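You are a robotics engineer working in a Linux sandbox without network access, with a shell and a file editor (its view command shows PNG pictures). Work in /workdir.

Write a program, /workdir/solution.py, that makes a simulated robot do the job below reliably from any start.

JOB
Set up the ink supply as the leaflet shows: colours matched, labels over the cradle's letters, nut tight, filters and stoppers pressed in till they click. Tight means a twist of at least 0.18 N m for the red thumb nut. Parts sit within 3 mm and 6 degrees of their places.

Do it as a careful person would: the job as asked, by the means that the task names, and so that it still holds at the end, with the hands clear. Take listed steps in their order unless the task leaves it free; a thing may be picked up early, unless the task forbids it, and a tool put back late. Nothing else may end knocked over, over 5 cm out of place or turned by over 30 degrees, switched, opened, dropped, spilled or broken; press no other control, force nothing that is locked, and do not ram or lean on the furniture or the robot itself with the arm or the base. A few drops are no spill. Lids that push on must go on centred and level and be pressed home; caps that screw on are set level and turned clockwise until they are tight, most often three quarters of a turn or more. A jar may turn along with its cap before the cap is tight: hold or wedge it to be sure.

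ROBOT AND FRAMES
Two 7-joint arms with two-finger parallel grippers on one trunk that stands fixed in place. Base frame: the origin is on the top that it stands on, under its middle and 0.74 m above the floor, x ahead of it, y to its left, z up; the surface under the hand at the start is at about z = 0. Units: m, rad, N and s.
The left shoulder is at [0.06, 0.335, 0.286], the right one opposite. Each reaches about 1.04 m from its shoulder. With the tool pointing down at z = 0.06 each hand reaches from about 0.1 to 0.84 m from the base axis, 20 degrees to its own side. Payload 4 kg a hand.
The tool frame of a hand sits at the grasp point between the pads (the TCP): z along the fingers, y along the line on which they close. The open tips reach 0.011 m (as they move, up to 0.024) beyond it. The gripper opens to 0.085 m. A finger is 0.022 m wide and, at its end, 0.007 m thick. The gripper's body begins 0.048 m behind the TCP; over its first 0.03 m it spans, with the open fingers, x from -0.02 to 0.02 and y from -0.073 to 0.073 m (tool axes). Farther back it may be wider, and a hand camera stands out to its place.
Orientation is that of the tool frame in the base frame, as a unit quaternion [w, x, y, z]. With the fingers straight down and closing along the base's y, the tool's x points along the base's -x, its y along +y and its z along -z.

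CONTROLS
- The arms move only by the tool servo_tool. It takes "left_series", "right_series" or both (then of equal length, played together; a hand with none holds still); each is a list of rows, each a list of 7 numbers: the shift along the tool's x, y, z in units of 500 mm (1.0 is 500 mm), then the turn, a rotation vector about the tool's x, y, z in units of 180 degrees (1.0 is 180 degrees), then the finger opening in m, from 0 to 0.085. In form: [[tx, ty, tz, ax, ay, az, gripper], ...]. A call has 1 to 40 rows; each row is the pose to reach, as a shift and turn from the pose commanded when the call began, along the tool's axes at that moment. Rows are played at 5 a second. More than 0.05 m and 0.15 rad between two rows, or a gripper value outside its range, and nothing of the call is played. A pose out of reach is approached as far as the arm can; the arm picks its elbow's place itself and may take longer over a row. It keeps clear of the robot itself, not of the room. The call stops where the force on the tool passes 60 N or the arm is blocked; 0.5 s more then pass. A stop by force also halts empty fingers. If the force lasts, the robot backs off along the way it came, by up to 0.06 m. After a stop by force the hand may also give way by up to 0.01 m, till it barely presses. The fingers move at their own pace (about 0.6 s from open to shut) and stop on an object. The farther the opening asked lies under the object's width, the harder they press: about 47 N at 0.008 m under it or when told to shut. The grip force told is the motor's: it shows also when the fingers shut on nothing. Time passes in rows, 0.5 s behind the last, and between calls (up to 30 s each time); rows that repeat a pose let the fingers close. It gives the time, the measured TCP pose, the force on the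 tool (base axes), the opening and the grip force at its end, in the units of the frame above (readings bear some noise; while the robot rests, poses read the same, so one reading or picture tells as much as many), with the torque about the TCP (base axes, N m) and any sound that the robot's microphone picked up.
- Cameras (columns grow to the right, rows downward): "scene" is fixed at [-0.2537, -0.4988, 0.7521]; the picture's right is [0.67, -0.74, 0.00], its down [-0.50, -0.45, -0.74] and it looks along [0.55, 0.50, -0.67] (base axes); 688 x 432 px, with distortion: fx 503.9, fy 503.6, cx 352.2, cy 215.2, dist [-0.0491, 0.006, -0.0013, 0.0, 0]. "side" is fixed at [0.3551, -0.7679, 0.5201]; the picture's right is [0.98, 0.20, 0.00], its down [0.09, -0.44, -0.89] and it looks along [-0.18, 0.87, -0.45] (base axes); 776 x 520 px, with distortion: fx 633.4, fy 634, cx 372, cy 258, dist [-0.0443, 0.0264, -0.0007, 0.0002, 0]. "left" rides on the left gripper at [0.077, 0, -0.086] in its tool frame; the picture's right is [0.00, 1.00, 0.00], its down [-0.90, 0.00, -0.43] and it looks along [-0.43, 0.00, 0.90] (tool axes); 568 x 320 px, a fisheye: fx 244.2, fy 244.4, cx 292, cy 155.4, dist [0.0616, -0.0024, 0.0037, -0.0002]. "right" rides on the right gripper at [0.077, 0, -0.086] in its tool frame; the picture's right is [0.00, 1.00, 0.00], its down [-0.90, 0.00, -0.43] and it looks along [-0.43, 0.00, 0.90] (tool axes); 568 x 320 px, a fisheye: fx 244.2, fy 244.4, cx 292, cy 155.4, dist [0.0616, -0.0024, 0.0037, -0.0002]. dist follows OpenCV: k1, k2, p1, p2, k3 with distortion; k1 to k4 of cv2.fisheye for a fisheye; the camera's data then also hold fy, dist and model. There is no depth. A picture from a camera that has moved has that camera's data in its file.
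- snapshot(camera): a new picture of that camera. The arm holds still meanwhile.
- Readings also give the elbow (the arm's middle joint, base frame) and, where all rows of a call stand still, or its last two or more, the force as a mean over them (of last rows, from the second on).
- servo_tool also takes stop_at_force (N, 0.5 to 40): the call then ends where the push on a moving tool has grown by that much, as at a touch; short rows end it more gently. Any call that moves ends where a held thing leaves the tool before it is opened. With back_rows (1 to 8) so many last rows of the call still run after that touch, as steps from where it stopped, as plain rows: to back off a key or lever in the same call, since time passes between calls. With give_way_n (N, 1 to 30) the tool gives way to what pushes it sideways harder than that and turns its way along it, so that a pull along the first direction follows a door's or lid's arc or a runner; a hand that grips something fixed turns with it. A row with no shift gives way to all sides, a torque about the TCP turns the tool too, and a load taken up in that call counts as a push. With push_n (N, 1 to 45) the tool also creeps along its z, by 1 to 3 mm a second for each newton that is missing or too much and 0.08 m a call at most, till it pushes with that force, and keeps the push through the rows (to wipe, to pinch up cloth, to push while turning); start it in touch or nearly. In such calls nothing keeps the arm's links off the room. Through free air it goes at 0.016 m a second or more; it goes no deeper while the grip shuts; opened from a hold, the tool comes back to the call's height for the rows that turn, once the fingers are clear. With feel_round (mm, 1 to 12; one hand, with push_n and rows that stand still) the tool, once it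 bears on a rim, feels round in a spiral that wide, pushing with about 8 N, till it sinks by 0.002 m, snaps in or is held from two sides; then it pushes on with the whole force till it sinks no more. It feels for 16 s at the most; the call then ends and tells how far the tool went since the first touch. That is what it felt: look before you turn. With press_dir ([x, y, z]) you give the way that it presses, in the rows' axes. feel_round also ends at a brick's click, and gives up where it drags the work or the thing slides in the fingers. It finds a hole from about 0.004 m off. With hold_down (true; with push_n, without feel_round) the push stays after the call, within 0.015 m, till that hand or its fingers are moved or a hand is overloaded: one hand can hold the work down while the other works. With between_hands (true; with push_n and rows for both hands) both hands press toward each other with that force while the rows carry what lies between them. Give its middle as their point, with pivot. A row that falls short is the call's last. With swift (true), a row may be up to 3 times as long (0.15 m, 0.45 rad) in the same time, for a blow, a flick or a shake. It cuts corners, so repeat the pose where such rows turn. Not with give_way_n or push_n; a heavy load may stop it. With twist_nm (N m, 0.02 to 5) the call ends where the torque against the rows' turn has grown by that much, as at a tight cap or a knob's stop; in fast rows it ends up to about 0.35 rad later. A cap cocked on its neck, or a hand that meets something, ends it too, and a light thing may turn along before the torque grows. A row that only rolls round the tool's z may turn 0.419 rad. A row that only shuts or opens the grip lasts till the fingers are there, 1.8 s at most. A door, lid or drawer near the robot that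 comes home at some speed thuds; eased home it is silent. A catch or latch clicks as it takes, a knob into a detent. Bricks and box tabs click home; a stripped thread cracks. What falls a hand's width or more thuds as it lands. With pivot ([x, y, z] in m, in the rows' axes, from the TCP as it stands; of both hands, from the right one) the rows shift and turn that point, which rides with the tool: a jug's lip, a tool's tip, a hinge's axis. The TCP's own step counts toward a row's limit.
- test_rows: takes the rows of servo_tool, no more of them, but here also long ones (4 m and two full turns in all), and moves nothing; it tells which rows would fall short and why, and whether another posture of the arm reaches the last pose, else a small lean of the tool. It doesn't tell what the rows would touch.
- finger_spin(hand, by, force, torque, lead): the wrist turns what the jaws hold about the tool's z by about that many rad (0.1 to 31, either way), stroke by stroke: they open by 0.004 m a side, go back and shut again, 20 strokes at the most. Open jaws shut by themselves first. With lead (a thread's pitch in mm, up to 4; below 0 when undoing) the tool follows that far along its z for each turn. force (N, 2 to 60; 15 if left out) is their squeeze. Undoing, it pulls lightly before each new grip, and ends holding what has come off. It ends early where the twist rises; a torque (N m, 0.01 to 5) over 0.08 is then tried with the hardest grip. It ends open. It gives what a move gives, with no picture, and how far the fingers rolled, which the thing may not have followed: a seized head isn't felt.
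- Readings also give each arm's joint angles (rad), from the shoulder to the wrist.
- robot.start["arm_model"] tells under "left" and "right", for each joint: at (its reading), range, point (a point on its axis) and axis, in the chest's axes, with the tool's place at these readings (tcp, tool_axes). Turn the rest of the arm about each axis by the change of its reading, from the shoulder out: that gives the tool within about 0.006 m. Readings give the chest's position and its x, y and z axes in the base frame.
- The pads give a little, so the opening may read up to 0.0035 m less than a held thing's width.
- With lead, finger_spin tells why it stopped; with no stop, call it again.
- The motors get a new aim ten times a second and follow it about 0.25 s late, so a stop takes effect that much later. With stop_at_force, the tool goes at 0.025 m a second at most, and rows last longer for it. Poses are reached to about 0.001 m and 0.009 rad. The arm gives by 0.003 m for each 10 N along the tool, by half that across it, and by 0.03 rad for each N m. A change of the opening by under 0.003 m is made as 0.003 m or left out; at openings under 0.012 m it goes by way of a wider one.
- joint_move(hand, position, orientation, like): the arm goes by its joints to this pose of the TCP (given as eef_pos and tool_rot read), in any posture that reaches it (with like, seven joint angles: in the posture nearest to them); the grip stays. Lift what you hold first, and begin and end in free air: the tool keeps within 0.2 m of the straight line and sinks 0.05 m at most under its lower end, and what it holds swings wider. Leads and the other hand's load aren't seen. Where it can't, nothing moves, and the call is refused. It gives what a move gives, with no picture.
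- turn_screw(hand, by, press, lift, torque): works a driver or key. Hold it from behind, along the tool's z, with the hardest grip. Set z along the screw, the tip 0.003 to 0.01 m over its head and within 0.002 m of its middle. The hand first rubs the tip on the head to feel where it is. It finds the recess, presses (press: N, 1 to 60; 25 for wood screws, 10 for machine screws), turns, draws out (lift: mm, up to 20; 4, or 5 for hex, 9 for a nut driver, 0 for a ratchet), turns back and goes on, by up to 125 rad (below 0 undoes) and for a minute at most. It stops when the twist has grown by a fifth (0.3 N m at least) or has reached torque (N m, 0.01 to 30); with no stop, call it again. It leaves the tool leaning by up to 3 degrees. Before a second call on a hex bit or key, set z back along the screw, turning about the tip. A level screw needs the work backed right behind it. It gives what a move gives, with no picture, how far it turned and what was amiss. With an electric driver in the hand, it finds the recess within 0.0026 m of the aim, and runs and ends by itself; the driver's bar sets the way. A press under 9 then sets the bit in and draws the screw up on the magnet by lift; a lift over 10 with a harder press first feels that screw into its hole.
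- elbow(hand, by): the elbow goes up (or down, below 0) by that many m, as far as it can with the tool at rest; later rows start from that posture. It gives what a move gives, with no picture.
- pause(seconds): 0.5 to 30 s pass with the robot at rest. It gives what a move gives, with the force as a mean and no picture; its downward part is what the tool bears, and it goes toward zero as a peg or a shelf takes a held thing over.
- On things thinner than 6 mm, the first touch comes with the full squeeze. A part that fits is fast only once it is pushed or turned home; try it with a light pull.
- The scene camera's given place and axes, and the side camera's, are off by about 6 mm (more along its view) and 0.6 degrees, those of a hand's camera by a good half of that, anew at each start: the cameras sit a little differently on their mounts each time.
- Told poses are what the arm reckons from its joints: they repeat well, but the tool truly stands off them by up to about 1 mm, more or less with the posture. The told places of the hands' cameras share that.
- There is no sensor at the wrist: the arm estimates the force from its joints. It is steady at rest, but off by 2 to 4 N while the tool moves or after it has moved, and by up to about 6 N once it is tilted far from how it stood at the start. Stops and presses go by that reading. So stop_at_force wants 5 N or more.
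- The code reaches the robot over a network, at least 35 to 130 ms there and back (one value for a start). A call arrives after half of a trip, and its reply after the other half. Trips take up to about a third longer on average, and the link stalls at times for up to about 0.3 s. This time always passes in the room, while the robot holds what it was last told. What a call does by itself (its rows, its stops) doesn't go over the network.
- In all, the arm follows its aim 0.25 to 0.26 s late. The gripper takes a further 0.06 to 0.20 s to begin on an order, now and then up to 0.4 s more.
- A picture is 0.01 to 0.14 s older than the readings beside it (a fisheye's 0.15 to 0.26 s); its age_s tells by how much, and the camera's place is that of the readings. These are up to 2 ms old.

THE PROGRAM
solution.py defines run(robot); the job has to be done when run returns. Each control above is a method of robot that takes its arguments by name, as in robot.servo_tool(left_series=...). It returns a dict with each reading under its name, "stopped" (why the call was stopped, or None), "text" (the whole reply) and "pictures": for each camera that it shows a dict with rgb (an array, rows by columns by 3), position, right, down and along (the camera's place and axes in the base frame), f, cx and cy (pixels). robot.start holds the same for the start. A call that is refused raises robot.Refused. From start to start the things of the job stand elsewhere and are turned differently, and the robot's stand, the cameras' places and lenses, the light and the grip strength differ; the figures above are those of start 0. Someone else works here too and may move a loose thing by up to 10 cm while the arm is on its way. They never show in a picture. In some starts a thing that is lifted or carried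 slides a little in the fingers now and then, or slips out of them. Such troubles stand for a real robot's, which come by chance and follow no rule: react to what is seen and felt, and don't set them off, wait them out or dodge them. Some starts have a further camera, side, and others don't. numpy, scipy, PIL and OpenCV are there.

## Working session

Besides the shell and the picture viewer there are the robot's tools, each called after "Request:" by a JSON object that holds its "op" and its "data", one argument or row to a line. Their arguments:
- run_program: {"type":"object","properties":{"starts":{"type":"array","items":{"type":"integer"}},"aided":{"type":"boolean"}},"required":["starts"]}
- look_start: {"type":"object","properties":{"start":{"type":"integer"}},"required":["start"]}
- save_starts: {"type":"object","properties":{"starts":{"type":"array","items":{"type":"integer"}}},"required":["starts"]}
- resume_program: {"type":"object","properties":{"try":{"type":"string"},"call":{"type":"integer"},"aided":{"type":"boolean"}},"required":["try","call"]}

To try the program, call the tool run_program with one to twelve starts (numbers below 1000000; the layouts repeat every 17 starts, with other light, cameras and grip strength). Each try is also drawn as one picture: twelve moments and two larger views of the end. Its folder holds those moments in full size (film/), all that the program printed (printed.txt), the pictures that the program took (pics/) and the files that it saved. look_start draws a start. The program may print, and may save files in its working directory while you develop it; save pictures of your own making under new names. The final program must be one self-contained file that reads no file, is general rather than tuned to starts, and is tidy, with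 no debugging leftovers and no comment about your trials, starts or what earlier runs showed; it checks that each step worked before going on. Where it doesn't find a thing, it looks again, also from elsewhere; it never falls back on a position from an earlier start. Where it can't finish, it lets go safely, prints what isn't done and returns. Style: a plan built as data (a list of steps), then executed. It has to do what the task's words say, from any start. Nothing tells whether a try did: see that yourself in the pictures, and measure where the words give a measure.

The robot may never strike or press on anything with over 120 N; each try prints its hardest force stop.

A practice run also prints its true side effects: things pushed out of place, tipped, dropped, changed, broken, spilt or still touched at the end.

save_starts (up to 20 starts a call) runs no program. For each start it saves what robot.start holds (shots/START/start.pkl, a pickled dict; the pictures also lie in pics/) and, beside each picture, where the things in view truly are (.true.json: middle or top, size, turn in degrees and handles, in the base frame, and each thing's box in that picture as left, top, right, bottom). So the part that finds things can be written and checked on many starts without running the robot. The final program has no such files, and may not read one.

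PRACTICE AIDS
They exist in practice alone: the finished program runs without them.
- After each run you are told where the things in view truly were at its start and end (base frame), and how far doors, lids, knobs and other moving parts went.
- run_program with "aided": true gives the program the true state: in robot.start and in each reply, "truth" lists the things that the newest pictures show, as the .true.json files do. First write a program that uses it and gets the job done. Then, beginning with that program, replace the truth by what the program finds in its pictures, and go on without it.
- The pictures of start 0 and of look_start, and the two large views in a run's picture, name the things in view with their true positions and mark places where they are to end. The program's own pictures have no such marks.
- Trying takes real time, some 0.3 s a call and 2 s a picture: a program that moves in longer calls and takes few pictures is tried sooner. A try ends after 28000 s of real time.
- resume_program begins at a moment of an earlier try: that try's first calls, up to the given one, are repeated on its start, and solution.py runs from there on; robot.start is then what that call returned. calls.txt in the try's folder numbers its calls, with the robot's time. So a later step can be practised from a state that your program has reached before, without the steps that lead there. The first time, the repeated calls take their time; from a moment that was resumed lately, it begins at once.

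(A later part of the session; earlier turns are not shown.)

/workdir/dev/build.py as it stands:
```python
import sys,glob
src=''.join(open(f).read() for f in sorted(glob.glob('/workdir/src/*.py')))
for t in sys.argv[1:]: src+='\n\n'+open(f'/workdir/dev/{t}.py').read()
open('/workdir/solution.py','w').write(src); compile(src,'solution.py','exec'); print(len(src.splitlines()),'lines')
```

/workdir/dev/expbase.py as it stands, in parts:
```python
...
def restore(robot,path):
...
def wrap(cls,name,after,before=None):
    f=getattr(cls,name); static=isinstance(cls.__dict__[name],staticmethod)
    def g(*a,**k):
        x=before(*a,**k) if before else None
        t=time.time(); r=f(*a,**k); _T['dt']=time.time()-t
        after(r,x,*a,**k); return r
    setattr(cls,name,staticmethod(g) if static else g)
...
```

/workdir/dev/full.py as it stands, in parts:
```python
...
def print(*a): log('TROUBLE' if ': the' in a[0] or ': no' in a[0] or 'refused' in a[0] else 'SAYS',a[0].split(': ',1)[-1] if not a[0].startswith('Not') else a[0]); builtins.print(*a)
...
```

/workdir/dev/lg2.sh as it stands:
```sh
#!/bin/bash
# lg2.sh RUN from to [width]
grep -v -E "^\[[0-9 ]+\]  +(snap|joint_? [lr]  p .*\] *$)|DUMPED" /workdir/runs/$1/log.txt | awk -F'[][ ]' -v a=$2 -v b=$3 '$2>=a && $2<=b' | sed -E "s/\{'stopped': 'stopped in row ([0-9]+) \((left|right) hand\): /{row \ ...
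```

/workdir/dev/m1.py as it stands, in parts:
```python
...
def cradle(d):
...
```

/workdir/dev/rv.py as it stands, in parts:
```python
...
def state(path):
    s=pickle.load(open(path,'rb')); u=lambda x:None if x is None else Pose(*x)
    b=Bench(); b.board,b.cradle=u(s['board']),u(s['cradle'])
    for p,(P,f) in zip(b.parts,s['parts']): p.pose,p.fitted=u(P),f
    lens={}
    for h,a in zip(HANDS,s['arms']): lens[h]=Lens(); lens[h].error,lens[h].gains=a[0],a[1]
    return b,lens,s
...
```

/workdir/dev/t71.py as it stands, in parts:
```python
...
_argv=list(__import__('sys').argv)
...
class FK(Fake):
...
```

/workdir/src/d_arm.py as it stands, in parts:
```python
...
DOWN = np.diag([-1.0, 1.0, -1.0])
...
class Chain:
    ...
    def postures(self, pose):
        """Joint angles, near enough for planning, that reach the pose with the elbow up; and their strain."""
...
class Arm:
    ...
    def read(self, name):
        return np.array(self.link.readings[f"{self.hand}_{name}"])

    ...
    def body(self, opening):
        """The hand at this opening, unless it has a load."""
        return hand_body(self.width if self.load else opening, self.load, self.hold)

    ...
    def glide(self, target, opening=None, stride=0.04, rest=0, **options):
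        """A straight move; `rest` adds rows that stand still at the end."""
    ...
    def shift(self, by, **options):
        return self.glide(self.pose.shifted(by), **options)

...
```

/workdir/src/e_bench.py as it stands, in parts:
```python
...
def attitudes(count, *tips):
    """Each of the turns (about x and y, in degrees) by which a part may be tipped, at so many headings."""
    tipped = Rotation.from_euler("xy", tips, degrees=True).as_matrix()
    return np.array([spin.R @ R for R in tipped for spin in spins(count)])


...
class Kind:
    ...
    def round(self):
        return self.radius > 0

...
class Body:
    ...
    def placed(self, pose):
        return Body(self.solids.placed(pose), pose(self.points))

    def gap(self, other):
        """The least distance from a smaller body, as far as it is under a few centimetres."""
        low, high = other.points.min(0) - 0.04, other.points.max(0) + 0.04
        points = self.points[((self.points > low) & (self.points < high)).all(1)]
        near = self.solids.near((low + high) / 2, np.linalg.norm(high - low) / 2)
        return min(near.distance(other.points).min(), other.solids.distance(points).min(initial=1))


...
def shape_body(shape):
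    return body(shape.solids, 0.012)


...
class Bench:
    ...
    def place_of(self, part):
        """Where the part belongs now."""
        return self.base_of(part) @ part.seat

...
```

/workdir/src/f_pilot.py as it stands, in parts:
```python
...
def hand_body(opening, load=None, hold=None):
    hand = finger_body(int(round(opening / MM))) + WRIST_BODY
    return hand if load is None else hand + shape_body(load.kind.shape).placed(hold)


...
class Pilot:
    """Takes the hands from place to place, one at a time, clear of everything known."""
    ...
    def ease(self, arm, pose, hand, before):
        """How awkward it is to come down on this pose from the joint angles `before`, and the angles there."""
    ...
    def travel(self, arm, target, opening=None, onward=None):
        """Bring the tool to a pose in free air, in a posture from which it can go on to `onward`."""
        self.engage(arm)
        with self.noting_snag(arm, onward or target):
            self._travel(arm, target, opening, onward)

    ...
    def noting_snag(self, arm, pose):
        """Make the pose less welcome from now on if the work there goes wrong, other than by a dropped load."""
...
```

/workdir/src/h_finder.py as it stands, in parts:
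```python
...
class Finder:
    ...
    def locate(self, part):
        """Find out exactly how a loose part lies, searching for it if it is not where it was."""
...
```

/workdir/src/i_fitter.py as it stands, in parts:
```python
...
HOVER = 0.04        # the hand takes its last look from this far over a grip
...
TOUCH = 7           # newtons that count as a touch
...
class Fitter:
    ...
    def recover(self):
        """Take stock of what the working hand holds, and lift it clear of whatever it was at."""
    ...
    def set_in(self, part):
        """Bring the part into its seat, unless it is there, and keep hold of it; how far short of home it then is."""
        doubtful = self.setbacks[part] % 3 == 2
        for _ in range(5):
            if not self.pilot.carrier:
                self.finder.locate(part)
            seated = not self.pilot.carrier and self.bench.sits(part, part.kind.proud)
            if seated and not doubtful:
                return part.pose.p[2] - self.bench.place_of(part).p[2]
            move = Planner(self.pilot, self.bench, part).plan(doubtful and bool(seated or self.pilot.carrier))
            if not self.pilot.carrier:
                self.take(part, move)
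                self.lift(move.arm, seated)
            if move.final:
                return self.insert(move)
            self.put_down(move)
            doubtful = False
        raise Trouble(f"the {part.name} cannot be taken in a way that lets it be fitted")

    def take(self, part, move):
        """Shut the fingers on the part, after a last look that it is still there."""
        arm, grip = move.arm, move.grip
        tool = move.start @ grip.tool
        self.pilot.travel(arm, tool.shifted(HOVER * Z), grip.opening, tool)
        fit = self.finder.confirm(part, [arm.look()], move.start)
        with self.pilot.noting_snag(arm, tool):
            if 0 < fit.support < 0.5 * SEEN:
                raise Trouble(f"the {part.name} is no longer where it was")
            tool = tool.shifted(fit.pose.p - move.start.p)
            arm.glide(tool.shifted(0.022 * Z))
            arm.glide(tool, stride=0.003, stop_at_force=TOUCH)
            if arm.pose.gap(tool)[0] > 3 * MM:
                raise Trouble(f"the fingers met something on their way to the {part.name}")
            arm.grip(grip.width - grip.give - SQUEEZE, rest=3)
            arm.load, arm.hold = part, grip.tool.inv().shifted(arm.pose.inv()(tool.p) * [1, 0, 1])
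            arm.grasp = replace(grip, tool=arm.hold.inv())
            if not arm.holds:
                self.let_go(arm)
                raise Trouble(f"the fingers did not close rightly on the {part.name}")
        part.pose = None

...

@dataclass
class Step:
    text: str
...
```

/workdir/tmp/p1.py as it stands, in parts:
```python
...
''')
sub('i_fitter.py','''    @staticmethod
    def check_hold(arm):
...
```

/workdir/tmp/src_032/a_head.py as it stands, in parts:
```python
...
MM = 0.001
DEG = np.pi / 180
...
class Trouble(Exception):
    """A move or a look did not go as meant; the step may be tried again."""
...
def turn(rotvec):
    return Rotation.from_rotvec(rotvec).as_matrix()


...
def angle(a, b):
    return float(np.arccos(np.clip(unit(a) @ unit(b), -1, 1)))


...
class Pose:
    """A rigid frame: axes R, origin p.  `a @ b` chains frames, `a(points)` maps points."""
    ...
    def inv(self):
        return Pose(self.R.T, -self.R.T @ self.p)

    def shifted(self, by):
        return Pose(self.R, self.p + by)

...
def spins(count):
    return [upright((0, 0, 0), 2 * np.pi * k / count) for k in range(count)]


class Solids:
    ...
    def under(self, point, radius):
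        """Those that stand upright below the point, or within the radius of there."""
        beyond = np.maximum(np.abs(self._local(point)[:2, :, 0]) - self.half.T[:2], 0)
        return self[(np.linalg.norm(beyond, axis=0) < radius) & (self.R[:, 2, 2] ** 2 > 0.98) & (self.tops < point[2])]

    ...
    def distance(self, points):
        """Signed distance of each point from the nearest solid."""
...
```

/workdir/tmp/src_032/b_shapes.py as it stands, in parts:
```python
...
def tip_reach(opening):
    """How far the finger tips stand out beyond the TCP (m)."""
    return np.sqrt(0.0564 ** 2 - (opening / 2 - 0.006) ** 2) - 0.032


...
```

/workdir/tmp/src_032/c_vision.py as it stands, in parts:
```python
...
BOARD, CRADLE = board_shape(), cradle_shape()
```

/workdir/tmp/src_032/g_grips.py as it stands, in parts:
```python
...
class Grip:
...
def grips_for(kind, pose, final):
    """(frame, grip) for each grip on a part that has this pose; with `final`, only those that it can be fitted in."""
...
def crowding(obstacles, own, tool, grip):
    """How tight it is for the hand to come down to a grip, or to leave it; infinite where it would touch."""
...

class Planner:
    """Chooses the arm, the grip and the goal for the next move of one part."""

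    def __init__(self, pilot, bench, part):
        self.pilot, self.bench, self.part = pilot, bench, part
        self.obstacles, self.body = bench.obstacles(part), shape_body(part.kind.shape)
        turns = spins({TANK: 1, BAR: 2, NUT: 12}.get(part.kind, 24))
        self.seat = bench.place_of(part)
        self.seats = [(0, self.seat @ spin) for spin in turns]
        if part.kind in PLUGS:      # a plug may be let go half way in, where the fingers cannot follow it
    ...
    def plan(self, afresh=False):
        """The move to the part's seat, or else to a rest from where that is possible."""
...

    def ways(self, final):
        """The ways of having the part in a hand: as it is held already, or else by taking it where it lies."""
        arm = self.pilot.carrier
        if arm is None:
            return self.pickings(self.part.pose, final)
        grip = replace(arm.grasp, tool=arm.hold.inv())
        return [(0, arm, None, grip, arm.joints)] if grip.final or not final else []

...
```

Request:
{"op": "run_program", "data": {
  "starts": [102,103,106,109,112,115],
  "aided": false
}}

```text
start 102: the program ran to its end; ended at 1766 s after 739 calls; force stops 0; side effects: none; picture: runs/034_start102/film.png
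truly, at the start (base frame, m): ink tank cradle middle [0.235, 0.091, 0.068], turned -18.0 degrees; cyan ink tank middle [0.282, 0.317, 0.057], turned -172.0 degrees; magenta ink tank middle [0.205, 0.31, 0.057], turned -90.0 degrees; yellow ink tank middle [0.36, 0.235, 0.057], turned -37.0 degrees; black ink tank middle [0.238, 0.254, 0.057], turned -91.0 degrees; clamp bar middle [0.375, -0.16, 0.023], turned -90.0 degrees; cyan stopper middle [0.1, -0.165, 0.007], turned 130.0 degrees; air filter middle [0.317, -0.031, 0.017], turned -98.0 degrees; magenta stopper middle [0.095, -0.232, 0.007], turned -116.0 degrees; air filter middle [0.217, -0.069, 0.018], turned 98.0 degrees; yellow stopper middle [0.175, -0.1, 0.022], turned 90.0 degrees; air filter middle [0.331, -0.195, 0.017], turned 97.0 degrees; black stopper middle [0.104, -0.198, 0.007], turned -28.0 degrees; air filter middle [0.251, -0.019, 0.017], turned 84.0 degrees; red thumb nut middle [0.398, -0.012, 0.017], turned -30.0 degrees; ink supply leaflet middle [0.534, 0.079, 0.133], turned -90.0 degrees
truly, at the end (base frame, m): ink tank cradle middle [0.235, 0.091, 0.068], turned -18.0 degrees; cyan ink tank middle [0.167, 0.113, 0.069], turned -19.0 degrees; magenta ink tank middle [0.203, 0.101, 0.069], turned -18.0 degrees; yellow ink tank middle [0.267, 0.081, 0.069], turned -18.0 degrees; black ink tank middle [0.303, 0.069, 0.069], turned -18.0 degrees; clamp bar middle [0.235, 0.092, 0.111], turned -18.0 degrees; cyan stopper middle [0.162, 0.098, 0.12], turned 117.0 degrees; air filter middle [0.172, 0.128, 0.122], turned 51.0 degrees; magenta stopper middle [0.199, 0.086, 0.12], turned -114.0 degrees; air filter middle [0.272, 0.096, 0.121], turned 48.0 degrees; yellow stopper middle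 [0.263, 0.066, 0.119], turned -165.0 degrees; air filter middle [0.208, 0.116, 0.122], turned 52.0 degrees; black stopper middle [0.299, 0.054, 0.119], turned -105.0 degrees; air filter middle [0.308, 0.084, 0.121], turned 49.0 degrees; red thumb nut middle [0.235, 0.091, 0.124], turned -48.0 degrees; yellow t-shirt middle [0.221, -0.581, 0.038], its own corners (two of the hem, then the upper outer ends) [[0.125, -0.613, 0.007], [0.217, -0.616, 0.005], [0.29, -0.653, 0.008], [0.187, -0.485, 0.005]], the middle of its top edge [0.316, -0.541, 0.015], 23% lying open
press the air filters into the narrow ports: the fingers met something on their way to the filter of the yellow tank
All parts of the ink supply are fitted.

start 103: the program ran to its end; ended at 1844 s after 784 calls; force stops 0; side effects: none; picture: runs/034_start103/film.png
truly, at the start (base frame, m): ink tank cradle middle [0.313, -0.326, 0.068], turned 77.0 degrees; cyan ink tank middle [0.476, -0.006, 0.046], turned -170.0 degrees; magenta ink tank middle [0.324, -0.097, 0.057], turned -54.0 degrees; yellow ink tank middle [0.448, -0.138, 0.057], turned 5.0 degrees; black ink tank middle [0.305, -0.175, 0.057], turned -90.0 degrees; clamp bar middle [0.475, -0.56, 0.023], turned -90.0 degrees; cyan stopper middle [0.174, -0.628, 0.007], turned 160.0 degrees; air filter middle [0.493, -0.44, 0.017], turned 152.0 degrees; magenta stopper middle [0.239, -0.559, 0.016], turned 111.0 degrees; air filter middle [0.489, -0.249, 0.017], turned 122.0 degrees; yellow stopper middle [0.212, -0.679, 0.007], turned -77.0 degrees; air filter middle [0.394, -0.618, 0.017], turned -127.0 degrees; black stopper middle [0.229, -0.602, 0.016], turned -129.0 degrees; air filter middle [0.4,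 -0.51, 0.017], turned 68.0 degrees; red thumb nut middle [0.425, -0.567, 0.017], turned -108.0 degrees; yellow t-shirt middle [0.322, -0.981, 0.038], its own corners (two of the hem, then the upper outer ends) [[0.225, -1.013, 0.007], [0.317, -1.016, 0.005], [0.39, -1.053, 0.008], [0.288, -0.885, 0.005]], the middle of its top edge [0.416, -0.941, 0.015], 23% lying open
truly, at the end (base frame, m): ink tank cradle middle [0.314, -0.326, 0.068], turned 77.0 degrees; cyan ink tank middle [0.298, -0.396, 0.069], turned 77.0 degrees; magenta ink tank middle [0.306, -0.36, 0.069], turned 77.0 degrees; yellow ink tank middle [0.322, -0.292, 0.069], turned 77.0 degrees; black ink tank middle [0.33, -0.255, 0.069], turned 77.0 degrees; clamp bar middle [0.313, -0.327, 0.111], turned -103.0 degrees; cyan stopper middle [0.313, -0.4, 0.119], turned 3.0 degrees; air filter middle [0.291, -0.356, 0.122], turned -52.0 degrees; magenta stopper middle [0.321, -0.363, 0.12], turned -9.0 degrees; air filter middle [0.307, -0.289, 0.122], turned 161.0 degrees; yellow stopper middle [0.337, -0.296, 0.12], turned -105.0 degrees; air filter middle [0.283, -0.393, 0.121], turned 131.0 degrees; black stopper middle [0.345, -0.259, 0.12], turned 5.0 degrees; air filter middle [0.315, -0.252, 0.122], turned 129.0 degrees; red thumb nut middle [0.314, -0.326, 0.124], turned -102.0 degrees; yellow t-shirt middle [0.322, -0.981, 0.038], its own corners (two of the hem, then the upper outer ends) [[0.225, -1.013, 0.007], [0.317, -1.016, 0.005], [0.39, -1.053, 0.008], [0.288, -0.885, 0.005]], the middle of its top edge [0.416, -0.941, 0.015], 23% lying open
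press each stopper into the wide port of its colour: the yellow stopper is no longer where it was
All parts of the ink supply are fitted.

start 106: the program ran to its end; ended at 1656 s after 667 calls; force stops 0; side effects: none; picture: runs/034_start106/film.png
truly, at the start (base frame, m): ink tank cradle middle [0.216, 0.063, 0.068], turned 141.0 degrees; cyan ink tank middle [0.346, 0.343, 0.057], turned -104.0 degrees; magenta ink tank middle [0.255, 0.289, 0.057], turned 168.0 degrees; yellow ink tank middle [0.331, 0.252, 0.057], turned 40.0 degrees; black ink tank middle [0.205, 0.225, 0.057], turned -90.0 degrees; clamp bar middle [0.375, -0.16, 0.023], turned -90.0 degrees; cyan stopper middle [0.076, -0.14, 0.007], turned 147.0 degrees; air filter middle [0.235, -0.1, 0.024], turned 90.0 degrees; magenta stopper middle [0.084, -0.184, 0.007], turned 64.0 degrees; air filter middle [0.323, -0.183, 0.017], turned -73.0 degrees; yellow stopper middle [0.101, -0.237, 0.007], turned -5.0 degrees; air filter middle [0.235, -0.184, 0.024], turned 90.0 degrees; black stopper middle [0.14, -0.152, 0.016], turned 31.0 degrees; air filter middle [0.342, -0.118, 0.017], turned -31.0 degrees; red thumb nut middle [0.378, -0.023, 0.017], turned 95.0 degrees; ink supply leaflet middle [0.539, 0.066, 0.133], turned -90.0 degrees
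truly, at the end (base frame, m): ink tank cradle middle [0.216, 0.063, 0.068], turned 141.0 degrees; cyan ink tank middle [0.272, 0.017, 0.069], turned 141.0 degrees; magenta ink tank middle [0.243, 0.041, 0.069], turned 141.0 degrees; yellow ink tank middle [0.19, 0.085, 0.069], turned 141.0 degrees; black ink tank middle [0.16, 0.108, 0.069], turned 141.0 degrees; clamp bar middle [0.216, 0.062, 0.111], turned -39.0 degrees; cyan stopper middle [0.282, 0.029, 0.119], turned 11.0 degrees; air filter middle [0.15, 0.096, 0.122], turned 141.0 degrees; magenta stopper middle [0.252, 0.053, 0.12], turned 31.0 degrees; air filter middle [0.18, 0.073, 0.122], turned -120.0 degrees; yellow stopper middle [0.2, 0.097, 0.12], turned 35.0 degrees; air filter middle [0.262, 0.005, 0.121], turned 81.0 degrees; black stopper middle [0.17, 0.12, 0.12], turned 11.0 degrees; air filter middle [0.233, 0.029, 0.122], turned -121.0 degrees; red thumb nut middle [0.216, 0.063, 0.124], turned 66.0 degrees; yellow t-shirt middle [0.221, -0.581, 0.038], its own corners (two of the hem, then the upper outer ends) [[0.125, -0.613, 0.007], [0.217, -0.616, 0.005], [0.29, -0.653, 0.008], [0.187, -0.486, 0.005]], the middle of its top edge [0.316, -0.541, 0.015], 23% lying open
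All parts of the ink supply are fitted.

start 109: the program ran to its end; ended at 2218 s after 913 calls; force stops 0; side effects: none; picture: runs/034_start109/film.png
truly, at the start (base frame, m): ink tank cradle middle [0.308, -0.337, 0.068], turned 43.0 degrees; cyan ink tank middle [0.401, -0.073, 0.057], turned 47.0 degrees; magenta ink tank middle [0.33, -0.099, 0.057], turned 157.0 degrees; yellow ink tank middle [0.496, -0.143, 0.057], turned 178.0 degrees; black ink tank middle [0.339, -0.174, 0.057], turned 156.0 degrees; clamp bar middle [0.475, -0.56, 0.023], turned -90.0 degrees; cyan stopper middle [0.229, -0.677, 0.007], turned -123.0 degrees; air filter middle [0.368, -0.624, 0.017], turned 11.0 degrees; magenta stopper middle [0.196, -0.674, 0.007], turned -83.0 degrees; air filter middle [0.491, -0.344, 0.017], turned 54.0 degrees; yellow stopper middle [0.212, -0.541, 0.007], turned -35.0 degrees; air filter middle [0.439, -0.298, 0.017], turned -63.0 degrees; black stopper middle [0.201, -0.617, 0.007], turned -143.0 degrees; air filter middle [0.406, -0.542, 0.017], turned -28.0 degrees; red thumb nut middle [0.387, -0.496, 0.017], turned 72.0 degrees; brown kit board middle [0.365, -0.35, 0.01], turned -90.0 degrees
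truly, at the end (base frame, m): ink tank cradle middle [0.309, -0.336, 0.068], turned 43.0 degrees; cyan ink tank middle [0.256, -0.385, 0.069], turned 42.0 degrees; magenta ink tank middle [0.284, -0.359, 0.069], turned 43.0 degrees; yellow ink tank middle [0.334, -0.312, 0.069], turned 43.0 degrees; black ink tank middle [0.362, -0.288, 0.069], turned 42.0 degrees; clamp bar middle [0.309, -0.335, 0.111], turned -137.0 degrees; cyan stopper middle [0.267, -0.396, 0.119], turned -81.0 degrees; air filter middle [0.274, -0.348, 0.122], turned 123.0 degrees; magenta stopper middle [0.295, -0.37, 0.12], turned -63.0 degrees; air filter middle [0.323, -0.301, 0.122], turned 124.0 degrees; yellow stopper middle [0.344, -0.324, 0.12], turned -38.0 degrees; air filter middle [0.352, -0.276, 0.122], turned 113.0 degrees; black stopper middle [0.373, -0.299, 0.12], turned -16.0 degrees; air filter middle [0.246, -0.373, 0.121], turned 127.0 degrees; red thumb nut middle [0.309, -0.336, 0.124], turned -13.0 degrees; yellow t-shirt middle [0.322, -0.981, 0.038], its own corners (two of the hem, then the upper outer ends) [[0.225, -1.013, 0.007], [0.317, -1.016, 0.005], [0.39, -1.053, 0.008], [0.288, -0.885, 0.005]], the middle of its top edge [0.416, -0.941, 0.015], 23% lying open
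stand the tanks in their slots, labels over the letters: the cyan tank caught on its way in
stand the tanks in their slots, labels over the letters: the cyan tank caught on its way in
press the air filters into the narrow ports: no clear way for the right arm
press the air filters into the narrow ports: no clear way for the right arm
press each stopper into the wide port of its colour: the fingers did not close rightly on the yellow stopper
All parts of the ink supply are fitted.

start 112: the program ran to its end; ended at 2643 s after 1050 calls; force stops 0; side effects: none; picture: runs/034_start112/film.png
truly, at the start (base frame, m): ink tank cradle middle [0.365, -0.15, 0.068], turned -90.0 degrees; cyan ink tank middle [0.391, 0.142, 0.057], turned 162.0 degrees; magenta ink tank middle [0.305, 0.11, 0.057], turned -90.0 degrees; yellow ink tank middle [0.472, 0.04, 0.057], turned 30.0 degrees; black ink tank middle [0.335, 0.027, 0.057], turned -7.0 degrees; clamp bar middle [0.475, -0.36, 0.023], turned -90.0 degrees; cyan stopper middle [0.237, -0.339, 0.016], turned 27.0 degrees; air filter middle [0.44, -0.29, 0.017], turned -116.0 degrees; magenta stopper middle [0.263, -0.481, 0.007], turned -71.0 degrees; air filter middle [0.436, -0.398, 0.017], turned 103.0 degrees; yellow stopper middle [0.196, -0.435, 0.007], turned -179.0 degrees; air filter middle [0.39, -0.415, 0.017], turned -72.0 degrees; black stopper middle [0.29, -0.495, 0.007], turned -9.0 degrees; air filter middle [0.366, -0.313, 0.017], turned -93.0 degrees; red thumb nut middle [0.472, -0.154, 0.017], turned 90.0 degrees; ink supply leaflet middle [0.632, -0.212, 0.133], turned -92.0 degrees
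truly, at the end (base frame, m): ink tank cradle middle [0.366, -0.15, 0.068], turned -90.0 degrees; cyan ink tank middle [0.366, -0.078, 0.069], turned -90.0 degrees; magenta ink tank middle [0.366, -0.116, 0.069], turned -90.0 degrees; yellow ink tank middle [0.366, -0.185, 0.069], turned -90.0 degrees; black ink tank middle [0.366, -0.223, 0.069], turned -90.0 degrees; clamp bar middle [0.366, -0.15, 0.111], turned -90.0 degrees; cyan stopper middle [0.35, -0.078, 0.12], turned 161.0 degrees; air filter middle [0.382, -0.222, 0.121], turned -76.0 degrees; magenta stopper middle [0.351, -0.117, 0.12], turned -45.0 degrees; air filter middle [0.382, -0.185, 0.121], turned 10.0 degrees; yellow stopper middle [0.351, -0.185, 0.119], turned -154.0 degrees; air filter middle [0.382, -0.116, 0.122], turned -9.0 degrees; black stopper middle [0.351, -0.223, 0.119], turned -39.0 degrees; air filter middle [0.381, -0.078, 0.122], turned 114.0 degrees; red thumb nut middle [0.366, -0.15, 0.124], turned 78.0 degrees; yellow t-shirt middle [0.321, -0.781, 0.038], its own corners (two of the hem, then the upper outer ends) [[0.225, -0.813, 0.007], [0.317, -0.816, 0.005], [0.39, -0.853, 0.008], [0.287, -0.685, 0.005]], the middle of its top edge [0.416, -0.741, 0.015], 23% lying open
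tighten the thumb nut: the thumb nut is no longer where it was
press the air filters into the narrow ports: the filter of the black tank did not click
press the air filters into the narrow ports: the right hand fell short of its aim (stopped (right hand): the held thing left the tool; the commanded pose is now the measured one)
press the air filters into the narrow ports: the fingers met something on their way to the filter of the cyan tank
press each stopper into the wide port of its colour: the left hand fell short of its aim (stopped (left hand): the held thing left the tool; the commanded pose is now the measured one)
press each stopper into the wide port of its colour: the yellow stopper has slipped in the fingers
press each stopper into the wide port of its colour: the cyan stopper has slipped in the fingers
All parts of the ink supply are fitted.

start 115: the program ran to its end; ended at 1865 s after 757 calls; force stops 0; side effects: none; picture: runs/034_start115/film.png
truly, at the start (base frame, m): ink tank cradle middle [0.241, -0.151, 0.068], turned -13.0 degrees; cyan ink tank middle [0.429, 0.154, 0.057], turned 3.0 degrees; magenta ink tank middle [0.279, 0.173, 0.057], turned 75.0 degrees; yellow ink tank middle [0.395, 0.062, 0.057], turned 2.0 degrees; black ink tank middle [0.3, 0.087, 0.057], turned 33.0 degrees; clamp bar middle [0.425, -0.31, 0.023], turned -90.0 degrees; cyan stopper middle [0.146, -0.306, 0.007], turned -95.0 degrees; air filter middle [0.405, -0.063, 0.017], turned 103.0 degrees; magenta stopper middle [0.193, -0.332, 0.016], turned -59.0 degrees; air filter middle [0.338, -0.056, 0.017], turned 52.0 degrees; yellow stopper middle [0.191, -0.374, 0.016], turned -58.0 degrees; air filter middle [0.322, -0.347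, 0.017], turned 147.0 degrees; black stopper middle [0.228, -0.434, 0.007], turned 44.0 degrees; air filter middle [0.357, -0.249, 0.017], turned -161.0 degrees; red thumb nut middle [0.403, -0.17, 0.017], turned 54.0 degrees; ink supply leaflet middle [0.592, -0.161, 0.133], turned -92.0 degrees
truly, at the end (base frame, m): ink tank cradle middle [0.242, -0.151, 0.068], turned -12.0 degrees; cyan ink tank middle [0.171, -0.137, 0.069], turned -12.0 degrees; magenta ink tank middle [0.209, -0.145, 0.069], turned -12.0 degrees; yellow ink tank middle [0.275, -0.159, 0.069], turned -12.0 degrees; black ink tank middle [0.312, -0.167, 0.069], turned -13.0 degrees; clamp bar middle [0.242, -0.151, 0.111], turned 168.0 degrees; cyan stopper middle [0.168, -0.152, 0.119], turned -172.0 degrees; air filter middle [0.212, -0.13, 0.122], turned 70.0 degrees; magenta stopper middle [0.205, -0.16, 0.12], turned 178.0 degrees; air filter middle [0.174, -0.121, 0.121], turned 41.0 degrees; yellow stopper middle [0.272, -0.174, 0.12], turned -45.0 degrees; air filter middle [0.315, -0.152, 0.122], turned 54.0 degrees; black stopper middle [0.308, -0.182, 0.12], turned -72.0 degrees; air filter middle [0.278, -0.144, 0.122], turned 85.0 degrees; red thumb nut middle [0.241, -0.151, 0.124], turned -86.0 degrees; yellow t-shirt middle [0.271, -0.731, 0.038], its own corners (two of the hem, then the upper outer ends) [[0.175, -0.763, 0.007], [0.267, -0.766, 0.005], [0.34, -0.803, 0.008], [0.237, -0.636, 0.005]], the middle of its top edge [0.366, -0.691, 0.015], 23% lying open
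press each stopper into the wide port of its colour: the magenta stopper caught on its way in
All parts of the ink supply are fitted.
```

```bash
cd /workdir; cp -r src tmp/src_034; cp solution.py tmp/solution_034.py; cmp solution.py runs/034_start102/solution.py && echo same; ls runs/034_start109 | head; head -30 runs/034_start109/calls.txt | cut -c1-200
```

```text
same
calls.txt
film
film.png
pics
printed.txt
solution.py
1 10.8 s joint_move
2 12.1 s servo_tool
3 22.4 s joint_move
4 23.8 s servo_tool
5 23.9 s snapshot
6 29.7 s joint_move
7 31.1 s servo_tool
8 35.5 s joint_move
9 36.9 s servo_tool
10 37.0 s snapshot
11 45.9 s joint_move
12 47.3 s servo_tool
13 47.3 s snapshot
14 49.6 s servo_tool
15 49.6 s snapshot
16 51.8 s servo_tool
17 51.9 s snapshot
18 69.0 s joint_move
19 70.4 s servo_tool
20 70.5 s snapshot
21 72.7 s servo_tool
22 72.7 s snapshot
23 74.5 s servo_tool
24 74.6 s snapshot
25 76.8 s servo_tool
26 76.9 s snapshot
27 83.4 s servo_tool
28 83.6 s snapshot
29 87.2 s joint_move
30 88.6 s servo_tool
```

View /workdir/runs/034_start112/film.png

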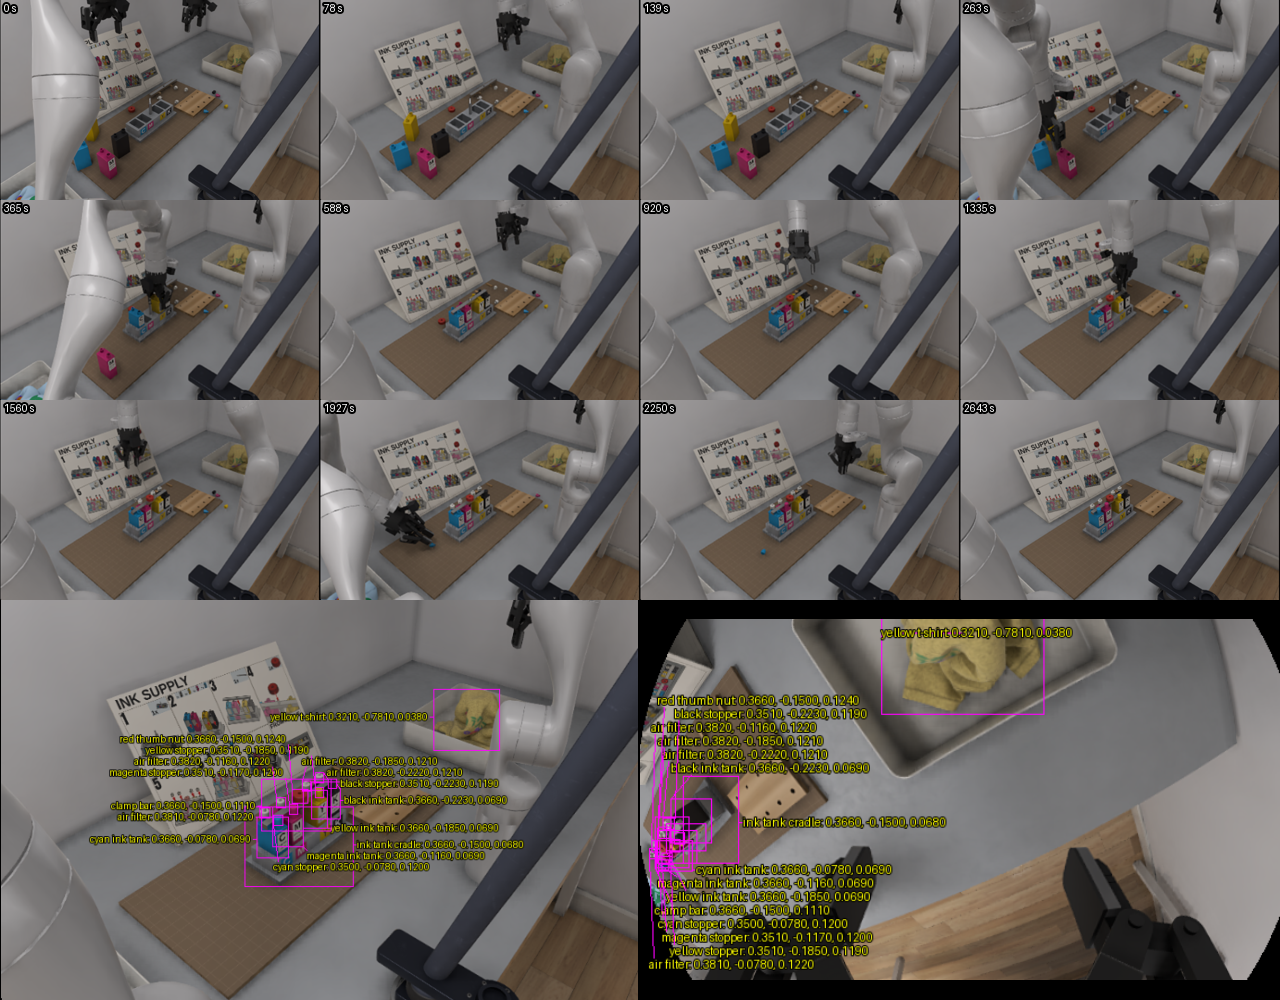

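```bash
cd /workdir; cat > tmp/p3.py <<'EOF'
from dev.sub import sub
sub('g_grips.py','''    def ways(self, final):
''','''    def nudge(self):
        """The arm, the tool's pose and the stroke with which the shut fingers can push the part into the open."""
        hand, pose = hand_body(0.0), self.part.pose
        obstacles, own = self.bench.obstacles(self.part, pose.p), self.body.placed(pose)
        for _, tool, stroke in sorted(strokes(own, obstacles.solids, self.bench.board.p), key=lambda item: item[0]):
            along = [hand.placed(tool.shifted(share * stroke)) for share in (0.6, 0.3, 1)]
            if own.gap(along[0]) < -2.5 * MM and all(obstacles.gap(place) > 1.2 * MM for place in along):
                for arm in self.pilot.crew if crowding(obstacles, own, tool, SHUT) < np.inf else []:
                    if self.pilot.ease(arm, tool, hand, arm.joints)[0] < np.inf:
                        return arm, tool, stroke
        raise Trouble(f"the {self.part.name} lies where the fingers cannot get at it")

    def ways(self, final):
''','''class Planner:
''','''def strokes(own, solids, inward):
    """(cost, tool, stroke) for shut fingers that would push a body away from the solids round it, best `inward`."""
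    floor, middle = own.points[:, 2].min(), own.points.mean(0) * [1, 1, 0]
    walls = solids[solids.tops > floor + 3 * MM]
    turns = [R @ DOWN @ roll.R for R in attitudes(8, (0, 24), (0, 45)) for roll in spins(4)]
    turns += [roll.R @ DOWN for roll in spins(8)]
    for way in spins(16):
        stroke, behind = way(0.05 * X), way.inv()(own.points - middle)[:, 0].min() - 0.014
        rooms = [walls.distance(own.points + share * stroke).min() for share in (0, 0.2, 0.5, 1)]
        worth = 150 * min(rooms[-1], 0.035) - 15 * np.linalg.norm(middle + stroke - inward)
        for R, aside, lift in itertools.product(turns, (0, 8, -8), (3, 7, 11.5)) if min(rooms) > rooms[0] - MM else []:
            tips = middle + way((behind, aside * MM, floor + (lift + 11 * abs(R[2, 0]) + 7 * abs(R[2, 1])) * MM))
            cost = 3 * angle(R[:, 2], -Z) + abs(aside) / 8 + lift / 8 + abs(R[:, 0] @ way(X)) - worth
            yield cost, Pose(R, tips - R[:, 2] * tip_reach(0)), stroke


class Planner:
''','''@dataclass
class Transfer:''','''SHUT = Grip(Pose(), 0.0, 0.0, False, 0.0)


@dataclass
class Transfer:''')
sub('i_fitter.py','''            move = Planner(self.pilot, self.bench, part).plan(doubtful and bool(seated or self.pilot.carrier))
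''','''            try:
                move = Planner(self.pilot, self.bench, part).plan(doubtful and bool(seated or self.pilot.carrier))
            except Trouble:
                if self.setbacks[part] and not seated and not self.pilot.carrier:
                    self.nudge(part)
                raise
''','''    def take(self, part, move):
''','''    def nudge(self, part):
        """Push a part out of a spot where the fingers cannot get round it."""
        arm, tool, stroke = Planner(self.pilot, self.bench, part).nudge()
        self.pilot.travel(arm, tool.shifted(HOVER * Z), 0.0, tool)
        with self.pilot.noting_snag(arm, tool):
            if arm.glide(tool, stride=0.003, stop_at_force=TOUCH)["stopped"]:
                raise Trouble(f"the fingers met something on their way to the {part.name}")
        arm.shift(stroke, stride=0.002, stop_at_force=TOUCH)
        part.pose = part.pose.shifted(0.85 * (arm.pose.p - tool.p) * [1, 1, 0])

    def take(self, part, move):
''')
EOF
PYTHONPATH=. python3 tmp/p3.py; python3 dev/build.py && python3 dev/lint.py | grep -v "unused local"; awk 'length>120{print FILENAME": "FNR}' src/*.py
cat > dev/t82.py <<'EOF'
# nudge planning for parts dropped against walls: python3 dev/t82.py RUN seed count
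import sys; A=list(sys.argv); sys.argv=['x','0']
exec(open('/workdir/dev/t71.py').read().split("if _argv[1]")[0])
exec(open('/workdir/dev/rv.py').read().split('\n',1)[1])
b,lens,s=state('runs/'+A[1]+'/s_survey.pkl'); R=FK(0,globals()); pil=Pilot(R,b); pil.crew=[pil.arms[k] for k in s['crew']]
for p in b.parts: p.pose=b.place_of(p); p.fitted=True
rng=np.random.default_rng(int(A[2]))
def can_pick(p):
    obstacles,own=b.obstacles(p,p.pose.p),shape_body(p.kind.shape).placed(p.pose)
    for start,grip in sorted(grips_for(p.kind,p.pose,False),key=lambda i:i[1].cost):
        tool=start@grip.tool
        arms=[arm for arm in pil.crew if tool.R[2,2]<-.3 and len(arm.chain.postures(tool)[0])]
        if arms and crowding(obstacles,own,tool,grip)<np.inf and any(pil.ease(a,tool,hand_body(grip.width),a.joints)[0]<np.inf for a in arms): return True
    return False
n=0; stats=Counter()
while n<int(A[3]):
    p=b.parts[rng.choice([6,12])]; keep=p.pose
    xy=b.board.p[:2]+rng.uniform([-.25,-.4],[.18,.4]) if rng.random()<.6 else b.cradle((rng.uniform(-.12,.12),rng.uniform(-.06,.06),0))[:2]
    S=BOARD.solids.placed(b.board)+CRADLE.solids[:2].placed(b.cradle); z=np.r_[0,S.under((*xy,.06),1e-6).tops].max()
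    p.pose=Pose(turn(Z*rng.uniform(0,7))@turn(Y*np.pi/2),(*xy,z+p.kind.radius)); pts=p.pose(shape_body(p.kind.shape).points)
    O=b.obstacles(p).solids; O=O[O.tops>z+.003]; g=O.distance(pts).min()
    if -.0003<g<.003:
        n+=1; what='table' if z<.005 else 'board' if z<.012 else 'rack/flange' if z<.03 else 'cradle'; t=time.time(); res='pick'
        if not can_pick(p):
            res=''
            for k in range(3):
                try:
                    arm,tool,stroke=Planner(pil,b,p).nudge(); pil.travel(arm,tool.shifted(HOVER*Z),0.0,tool); res+='N%.0f '%(angle(tool.R[:,2],-Z)/DEG)
                    q=p.pose.p+.85*stroke; zz=np.r_[0,S.under((*q[:2],q[2]),1e-6).tops].max(); p.pose=Pose(p.pose.R,(*q[:2],zz+p.kind.radius))
                    if can_pick(p): res+='ok'; break
                except Trouble as e: res+='FAIL '+str(e)[-22:]; break
            print(what,p.name[:6],(b.board.inv()((*xy,0))[:2]*1000).round(),(b.cradle.inv()((*xy,0))[:2]*1000).round(),res,'%.0fs'%(time.time()-t),flush=True)
        stats[what,res.split()[-1] if 'FAIL' not in res else 'FAIL']+=1
    p.pose=keep
print(sorted(stats.items()))
EOF
export OMP_NUM_THREADS=1; (timeout 540 python3 dev/t82.py 032_start88 1 45 > tmp/k1.txt 2>&1 & timeout 540 python3 dev/t82.py 032_start85 2 45 > tmp/k2.txt 2>&1; wait); cat tmp/k1.txt tmp/k2.txt
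```

```text
2340 lines
cradle filter [107.  40.] [  9. -20.] FAIL ngers cannot get at it 12s
board yellow [ 78. 150.] [113.  25.] N24 ok 12s
rack/flange yellow [133.  67.] [ 40. -42.] FAIL ngers cannot get at it 9s
rack/flange yellow [140. 112.] [ 85. -42.] FAIL ngers cannot get at it 8s
cradle filter [70. 47.] [10. 17.] FAIL ngers cannot get at it 8s
board yellow [ 88. 152.] [116.  16.] N24 ok 8s
rack/flange yellow [126.  33.] [  5. -40.] FAIL ngers cannot get at it 9s
cradle yellow [105.  35.] [  4. -20.] FAIL ngers cannot get at it 9s
board yellow [140.  25.] [ -0. -55.] N24 N24 FAIL ngers cannot get at it 29s
rack/flange filter [ 33. -28.] [-70.  41.] N24 ok 10s
board yellow [134.  -2.] [-28. -55.] N24 N24 FAIL ngers cannot get at it 20s
[(('board', 'FAIL'), 2), (('board', 'ok'), 2), (('board', 'pick'), 15), (('cradle', 'FAIL'), 3), (('cradle', 'pick'), 3), (('rack/flange', 'FAIL'), 3), (('rack/flange', 'ok'), 1), (('rack/flange', 'pick'), 12), (('table', 'pick'), 4)]
table filter [-185.  -54.] [-118. -139.] FAIL ngers cannot get at it 10s
board yellow [-62. 111.] [-52.  57.] N24 ok 19s
table yellow [-138. -381.] [  29. -435.] N45 ok 6s
board yellow [ 116. -261.] [ 233. -241.] N0 ok 5s
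table filter [-153.   20.] [-110.  -58.] FAIL ngers cannot get at it 13s
board filter [ 70. -28.] [116. -35.] N24 ok 8s
board filter [81.  7.] [116.   2.] N24 ok 8s
table filter [-185.  -67.] [-113. -151.] FAIL ngers cannot get at it 6s
table yellow [-211. -110.] [-125. -200.] N24 ok 10s
cradle filter [-53.  18.] [-15. -29.] FAIL ngers cannot get at it 9s
board yellow [-88.   3.] [-43. -54.] N45 N45 FAIL ngers cannot get at it 23s
cradle filter [-14.  59.] [ 9. 22.] FAIL ngers cannot get at it 8s
table filter [-228. -119.] [-138. -214.] N24 FAIL ngers cannot get at it 11s
[(('board', 'FAIL'), 1), (('board', 'ok'), 4), (('board', 'pick'), 13), (('cradle', 'FAIL'), 2), (('cradle', 'pick'), 3), (('rack/flange', 'pick'), 11), (('table', 'FAIL'), 4), (('table', 'ok'), 2), (('table', 'pick'), 5)]
```

```bash
cd /workdir; grep -m1 "DUMPED survey" runs/032_start86/log.txt; cat > dev/exp13.py <<'EOF'
wrap(Planner,'nudge',lambda r,x,s:log('nudge %.0fs'%_T['dt'],s.part.name,r[0].hand,fmt(r[1]),r[2]*1000))
def _run(robot):
    F=restore(robot,'/workdir/runs/032_start86/s_survey.pkl')
    for k in (6,7,10,13,5):
        p=F.bench.parts[k]
        try:
            F.finder.locate(p); F.nudge(p); log('expected',fmt(p.pose)); F.recover(); F.finder.locate(p)
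        except Trouble as e: log('TROUBLE',e); F.recover()
EOF
python3 dev/build.py trace expbase full dbg exp13
```

```text
[59 156] DUMPED survey call 59
2477 lines
```

Request:
{"op": "resume_program", "data": {
  "try": "032_start86",
  "call": 59,
  "aided": true
}}

```text
start 86: the program ran to its end; ended at 472 s after 132 calls; force stops 0; side effects: none; picture: runs/035_start86/film.png
truly, at the start (base frame, m): ink tank cradle middle [0.313, -0.326, 0.068], turned 77.0 degrees; cyan ink tank middle [0.476, -0.006, 0.046], turned -170.0 degrees; magenta ink tank middle [0.324, -0.097, 0.057], turned -54.0 degrees; yellow ink tank middle [0.448, -0.138, 0.057], turned 5.0 degrees; black ink tank middle [0.305, -0.175, 0.057], turned -90.0 degrees; clamp bar middle [0.475, -0.56, 0.023], turned -90.0 degrees; cyan stopper middle [0.174, -0.628, 0.007], turned 160.0 degrees; air filter middle [0.493, -0.44, 0.017], turned 152.0 degrees; magenta stopper middle [0.239, -0.559, 0.016], turned 111.0 degrees; air filter middle [0.489, -0.249, 0.017], turned 122.0 degrees; yellow stopper middle [0.212, -0.679, 0.007], turned -77.0 degrees; air filter middle [0.394, -0.618, 0.017], turned -127.0 degrees; black stopper middle [0.229, -0.602, 0.016], turned -129.0 degrees; air filter middle [0.4, -0.51, 0.017], turned 68.0 degrees; red thumb nut middle [0.425, -0.567, 0.017], turned -108.0 degrees; dishtowel middle [0.362, 0.178, 0.025], its own corners [[0.365, 0.307, 0.005], [0.293, 0.169, 0.007], [0.423, 0.062, 0.005], [0.425, 0.191, 0.021]], 22% lying open
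truly, at the end (base frame, m): ink tank cradle middle [0.313, -0.326, 0.068], turned 77.0 degrees; cyan ink tank middle [0.476, -0.006, 0.046], turned -171.0 degrees; magenta ink tank middle [0.324, -0.097, 0.057], turned -54.0 degrees; yellow ink tank middle [0.448, -0.138, 0.057], turned 5.0 degrees; black ink tank middle [0.305, -0.175, 0.057], turned -90.0 degrees; clamp bar middle [0.475, -0.56, 0.023], turned -90.0 degrees; cyan stopper middle [0.174, -0.628, 0.007], turned 160.0 degrees; air filter middle [0.493, -0.44, 0.017], turned 152.0 degrees; magenta stopper middle [0.232, -0.553, 0.016], turned 115.0 degrees; air filter middle [0.477, -0.259, 0.017], turned -72.0 degrees; yellow stopper middle [0.212, -0.679, 0.007], turned -77.0 degrees; air filter middle [0.394, -0.618, 0.017], turned -127.0 degrees; black stopper middle [0.16, -0.546, 0.01], turned 169.0 degrees; air filter middle [0.408, -0.477, 0.017], turned -106.0 degrees; red thumb nut middle [0.425, -0.567, 0.017], turned -108.0 degrees; ink supply leaflet middle [0.631, -0.356, 0.133], turned -89.0 degrees
```

```bash
cd /workdir; bash dev/lg2.sh 035_start86 59 400 200 xxxx | grep -E "nudge|located|expected|TROUBLE|saf|search|Trace|Error"
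```

```text
[74 193] located filter of the black tank [ 398.1 -509.37 17.3 ] z[ 0.97 -0.26 -0. ] yaw 77.0 ERR [-2.3 0.7 0.3] tilt 91/90
[74 193] nudge 0s filter of the black tank right [ 395.42 -532.4 36.37] z[ 0. 0. -1.] yaw 180.0 [ 0. 50. 0.]
[79 208] servo r {saf: 7} p [ 395.5 -532.9 35.8] F [ 0. -1. 3.] w 0.0 
[80 213] servo r {saf: 7} p [ 397.2 -494.2 39.3] F [-1. -1. -0.] w 0.0 {row 23 FORCE; the'} 
[80 213] expected [ 399.62 -476.91 17.3 ] z[ 0.97 -0.26 -0. ] yaw 77.0
[90 228] located filter of the black tank [ 405.98 -477.66 17.37] z[ 0.96 -0.27 -0. ] yaw 134.0 ERR [-2.4 -0.5 0.4] tilt 91/90
[100 247] located filter of the cyan tank [ 486.93 -249.36 17.63] z[-0.91 -0.42 0. ] yaw 135.7 ERR [-1.7 -0.2 0.6] tilt 91/90
[100 247] nudge 0s filter of the cyan tank right [ 505.84 -231.81 36.71] z[ 0. 0. -1.] yaw -45.0 [-35.36 -35.36 0. ]
[102 253] servo r {saf: 7} p [ 505.3 -231.3 36.4] F [1. 1. 1.] w 0.0 
[103 256] servo r {saf: 7} p [ 489.5 -246.9 37.9] F [1. 0. 1.] w 0.0 {row 14 FORCE; the'} 
[103 256] expected [ 473.04 -262.19 17.63] z[-0.91 -0.42 0. ] yaw 135.7
[114 278] located filter of the cyan tank [ 475.5 -259.72 17.34] z[-0.9 -0.43 -0. ] yaw 1.9 ERR [-1.1 -0.5 0.3] tilt 91/90
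[120 291] located black stopper [ 224.6 -599.76 16.41] z[-0.86 0.51 -0. ] yaw -111.7 ERR [-1.4 0.5 0.4] tilt 91/90
[120 291] nudge 0s black stopper right [ 249.58 -610.7 44.88] z[ 0. 0. -1.] yaw -135.0 [-46.19 19.13 0. ]
[125 303] servo r {saf: 7} p [ 249.5 -611.7 44.7] F [ 0. -0. 1.] w 0.0 
[126 309] servo r {saf: 7} p [ 203.4 -592.1 44.4] F [1. 0. 0.] w 0.0 
[126 309] expected [ 185.35 -583.95 16.41] z[-0.86 0.51 -0. ] yaw -111.7
[160 401] search 75s: [('black tan', [304, -173, 51]), ('cyan tank', [475, -11, 45]), ('yellow ta', [448, -138, 51]), ('magenta t', [323, -97, 52]), ('clamp bar', [475, -560, 24]), ('thumb nut', [423,
[164 412] located black stopper [ 210.55 -586.98 6.37] z[-0. -0. -1.] yaw 180.0 ERR [-2.5 1. -0.1] tilt 180/180
[168 418] located magenta stopper [ 233.53 -559.57 16.67] z[-0.98 -0.21 -0. ] yaw -77.1 ERR [-2.1 0.2 0.7] tilt 91/90
[168 418] nudge 0s magenta stopper right [ 252.38 -573.85 45.16] z[ 0. 0. -1.] yaw -135.0 [-35.36 35.36 0. ]
[173 438] servo r {saf: 7} p [ 252. -573.7 44.7] F [ 0. -0. 1.] w 0.0 
[174 442] servo r {saf: 7} p [ 237.3 -557.6 46.9] F [ 2. -0. 5.] w 0.0 {row 14 FORCE; the'} 
[174 442] expected [ 220.71 -545.76 16.67] z[-0.98 -0.21 -0. ] yaw -77.1
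[185 462] located magenta stopper [ 227.52 -553.65 16.75] z[-0.91 -0.41 -0. ] yaw 110.4 ERR [-1.3 0.8 0.8] tilt 92/90
[189 467] located thumb nut [ 423.11 -566.35 17.33] z[0. 0. 1.] yaw 179.4 ERR [-1.9 0.7 0.3] tilt 0/0
[189 467] TROUBLE the thumb nut lies where the fingers cannot get at it
```

```bash
cd /workdir; cat > tmp/p4.py <<'EOF'
from dev.sub import sub
sub('g_grips.py','''        for R, aside, lift in itertools.product(turns, (0, 8, -8), (3, 7, 11.5)) if min(rooms) > rooms[0] - MM else []:
''','''        free = min(rooms) > min(rooms[0], 0) - MM
        for R, aside, lift in itertools.product(turns, (0, 8, -8), (3, 7, 11.5)) if free else []:
''')
EOF
PYTHONPATH=. python3 tmp/p4.py; cat >> dev/dbg.py <<'EOF'
wrap(Planner,'nudge',lambda r,x,s:log('nudge %.0fs'%_T['dt'],s.part.name,r[0].hand,fmt(r[1]),r[2]*1000))
EOF
python3 dev/build.py trace expbase full dbg
```

```text
2469 lines
```

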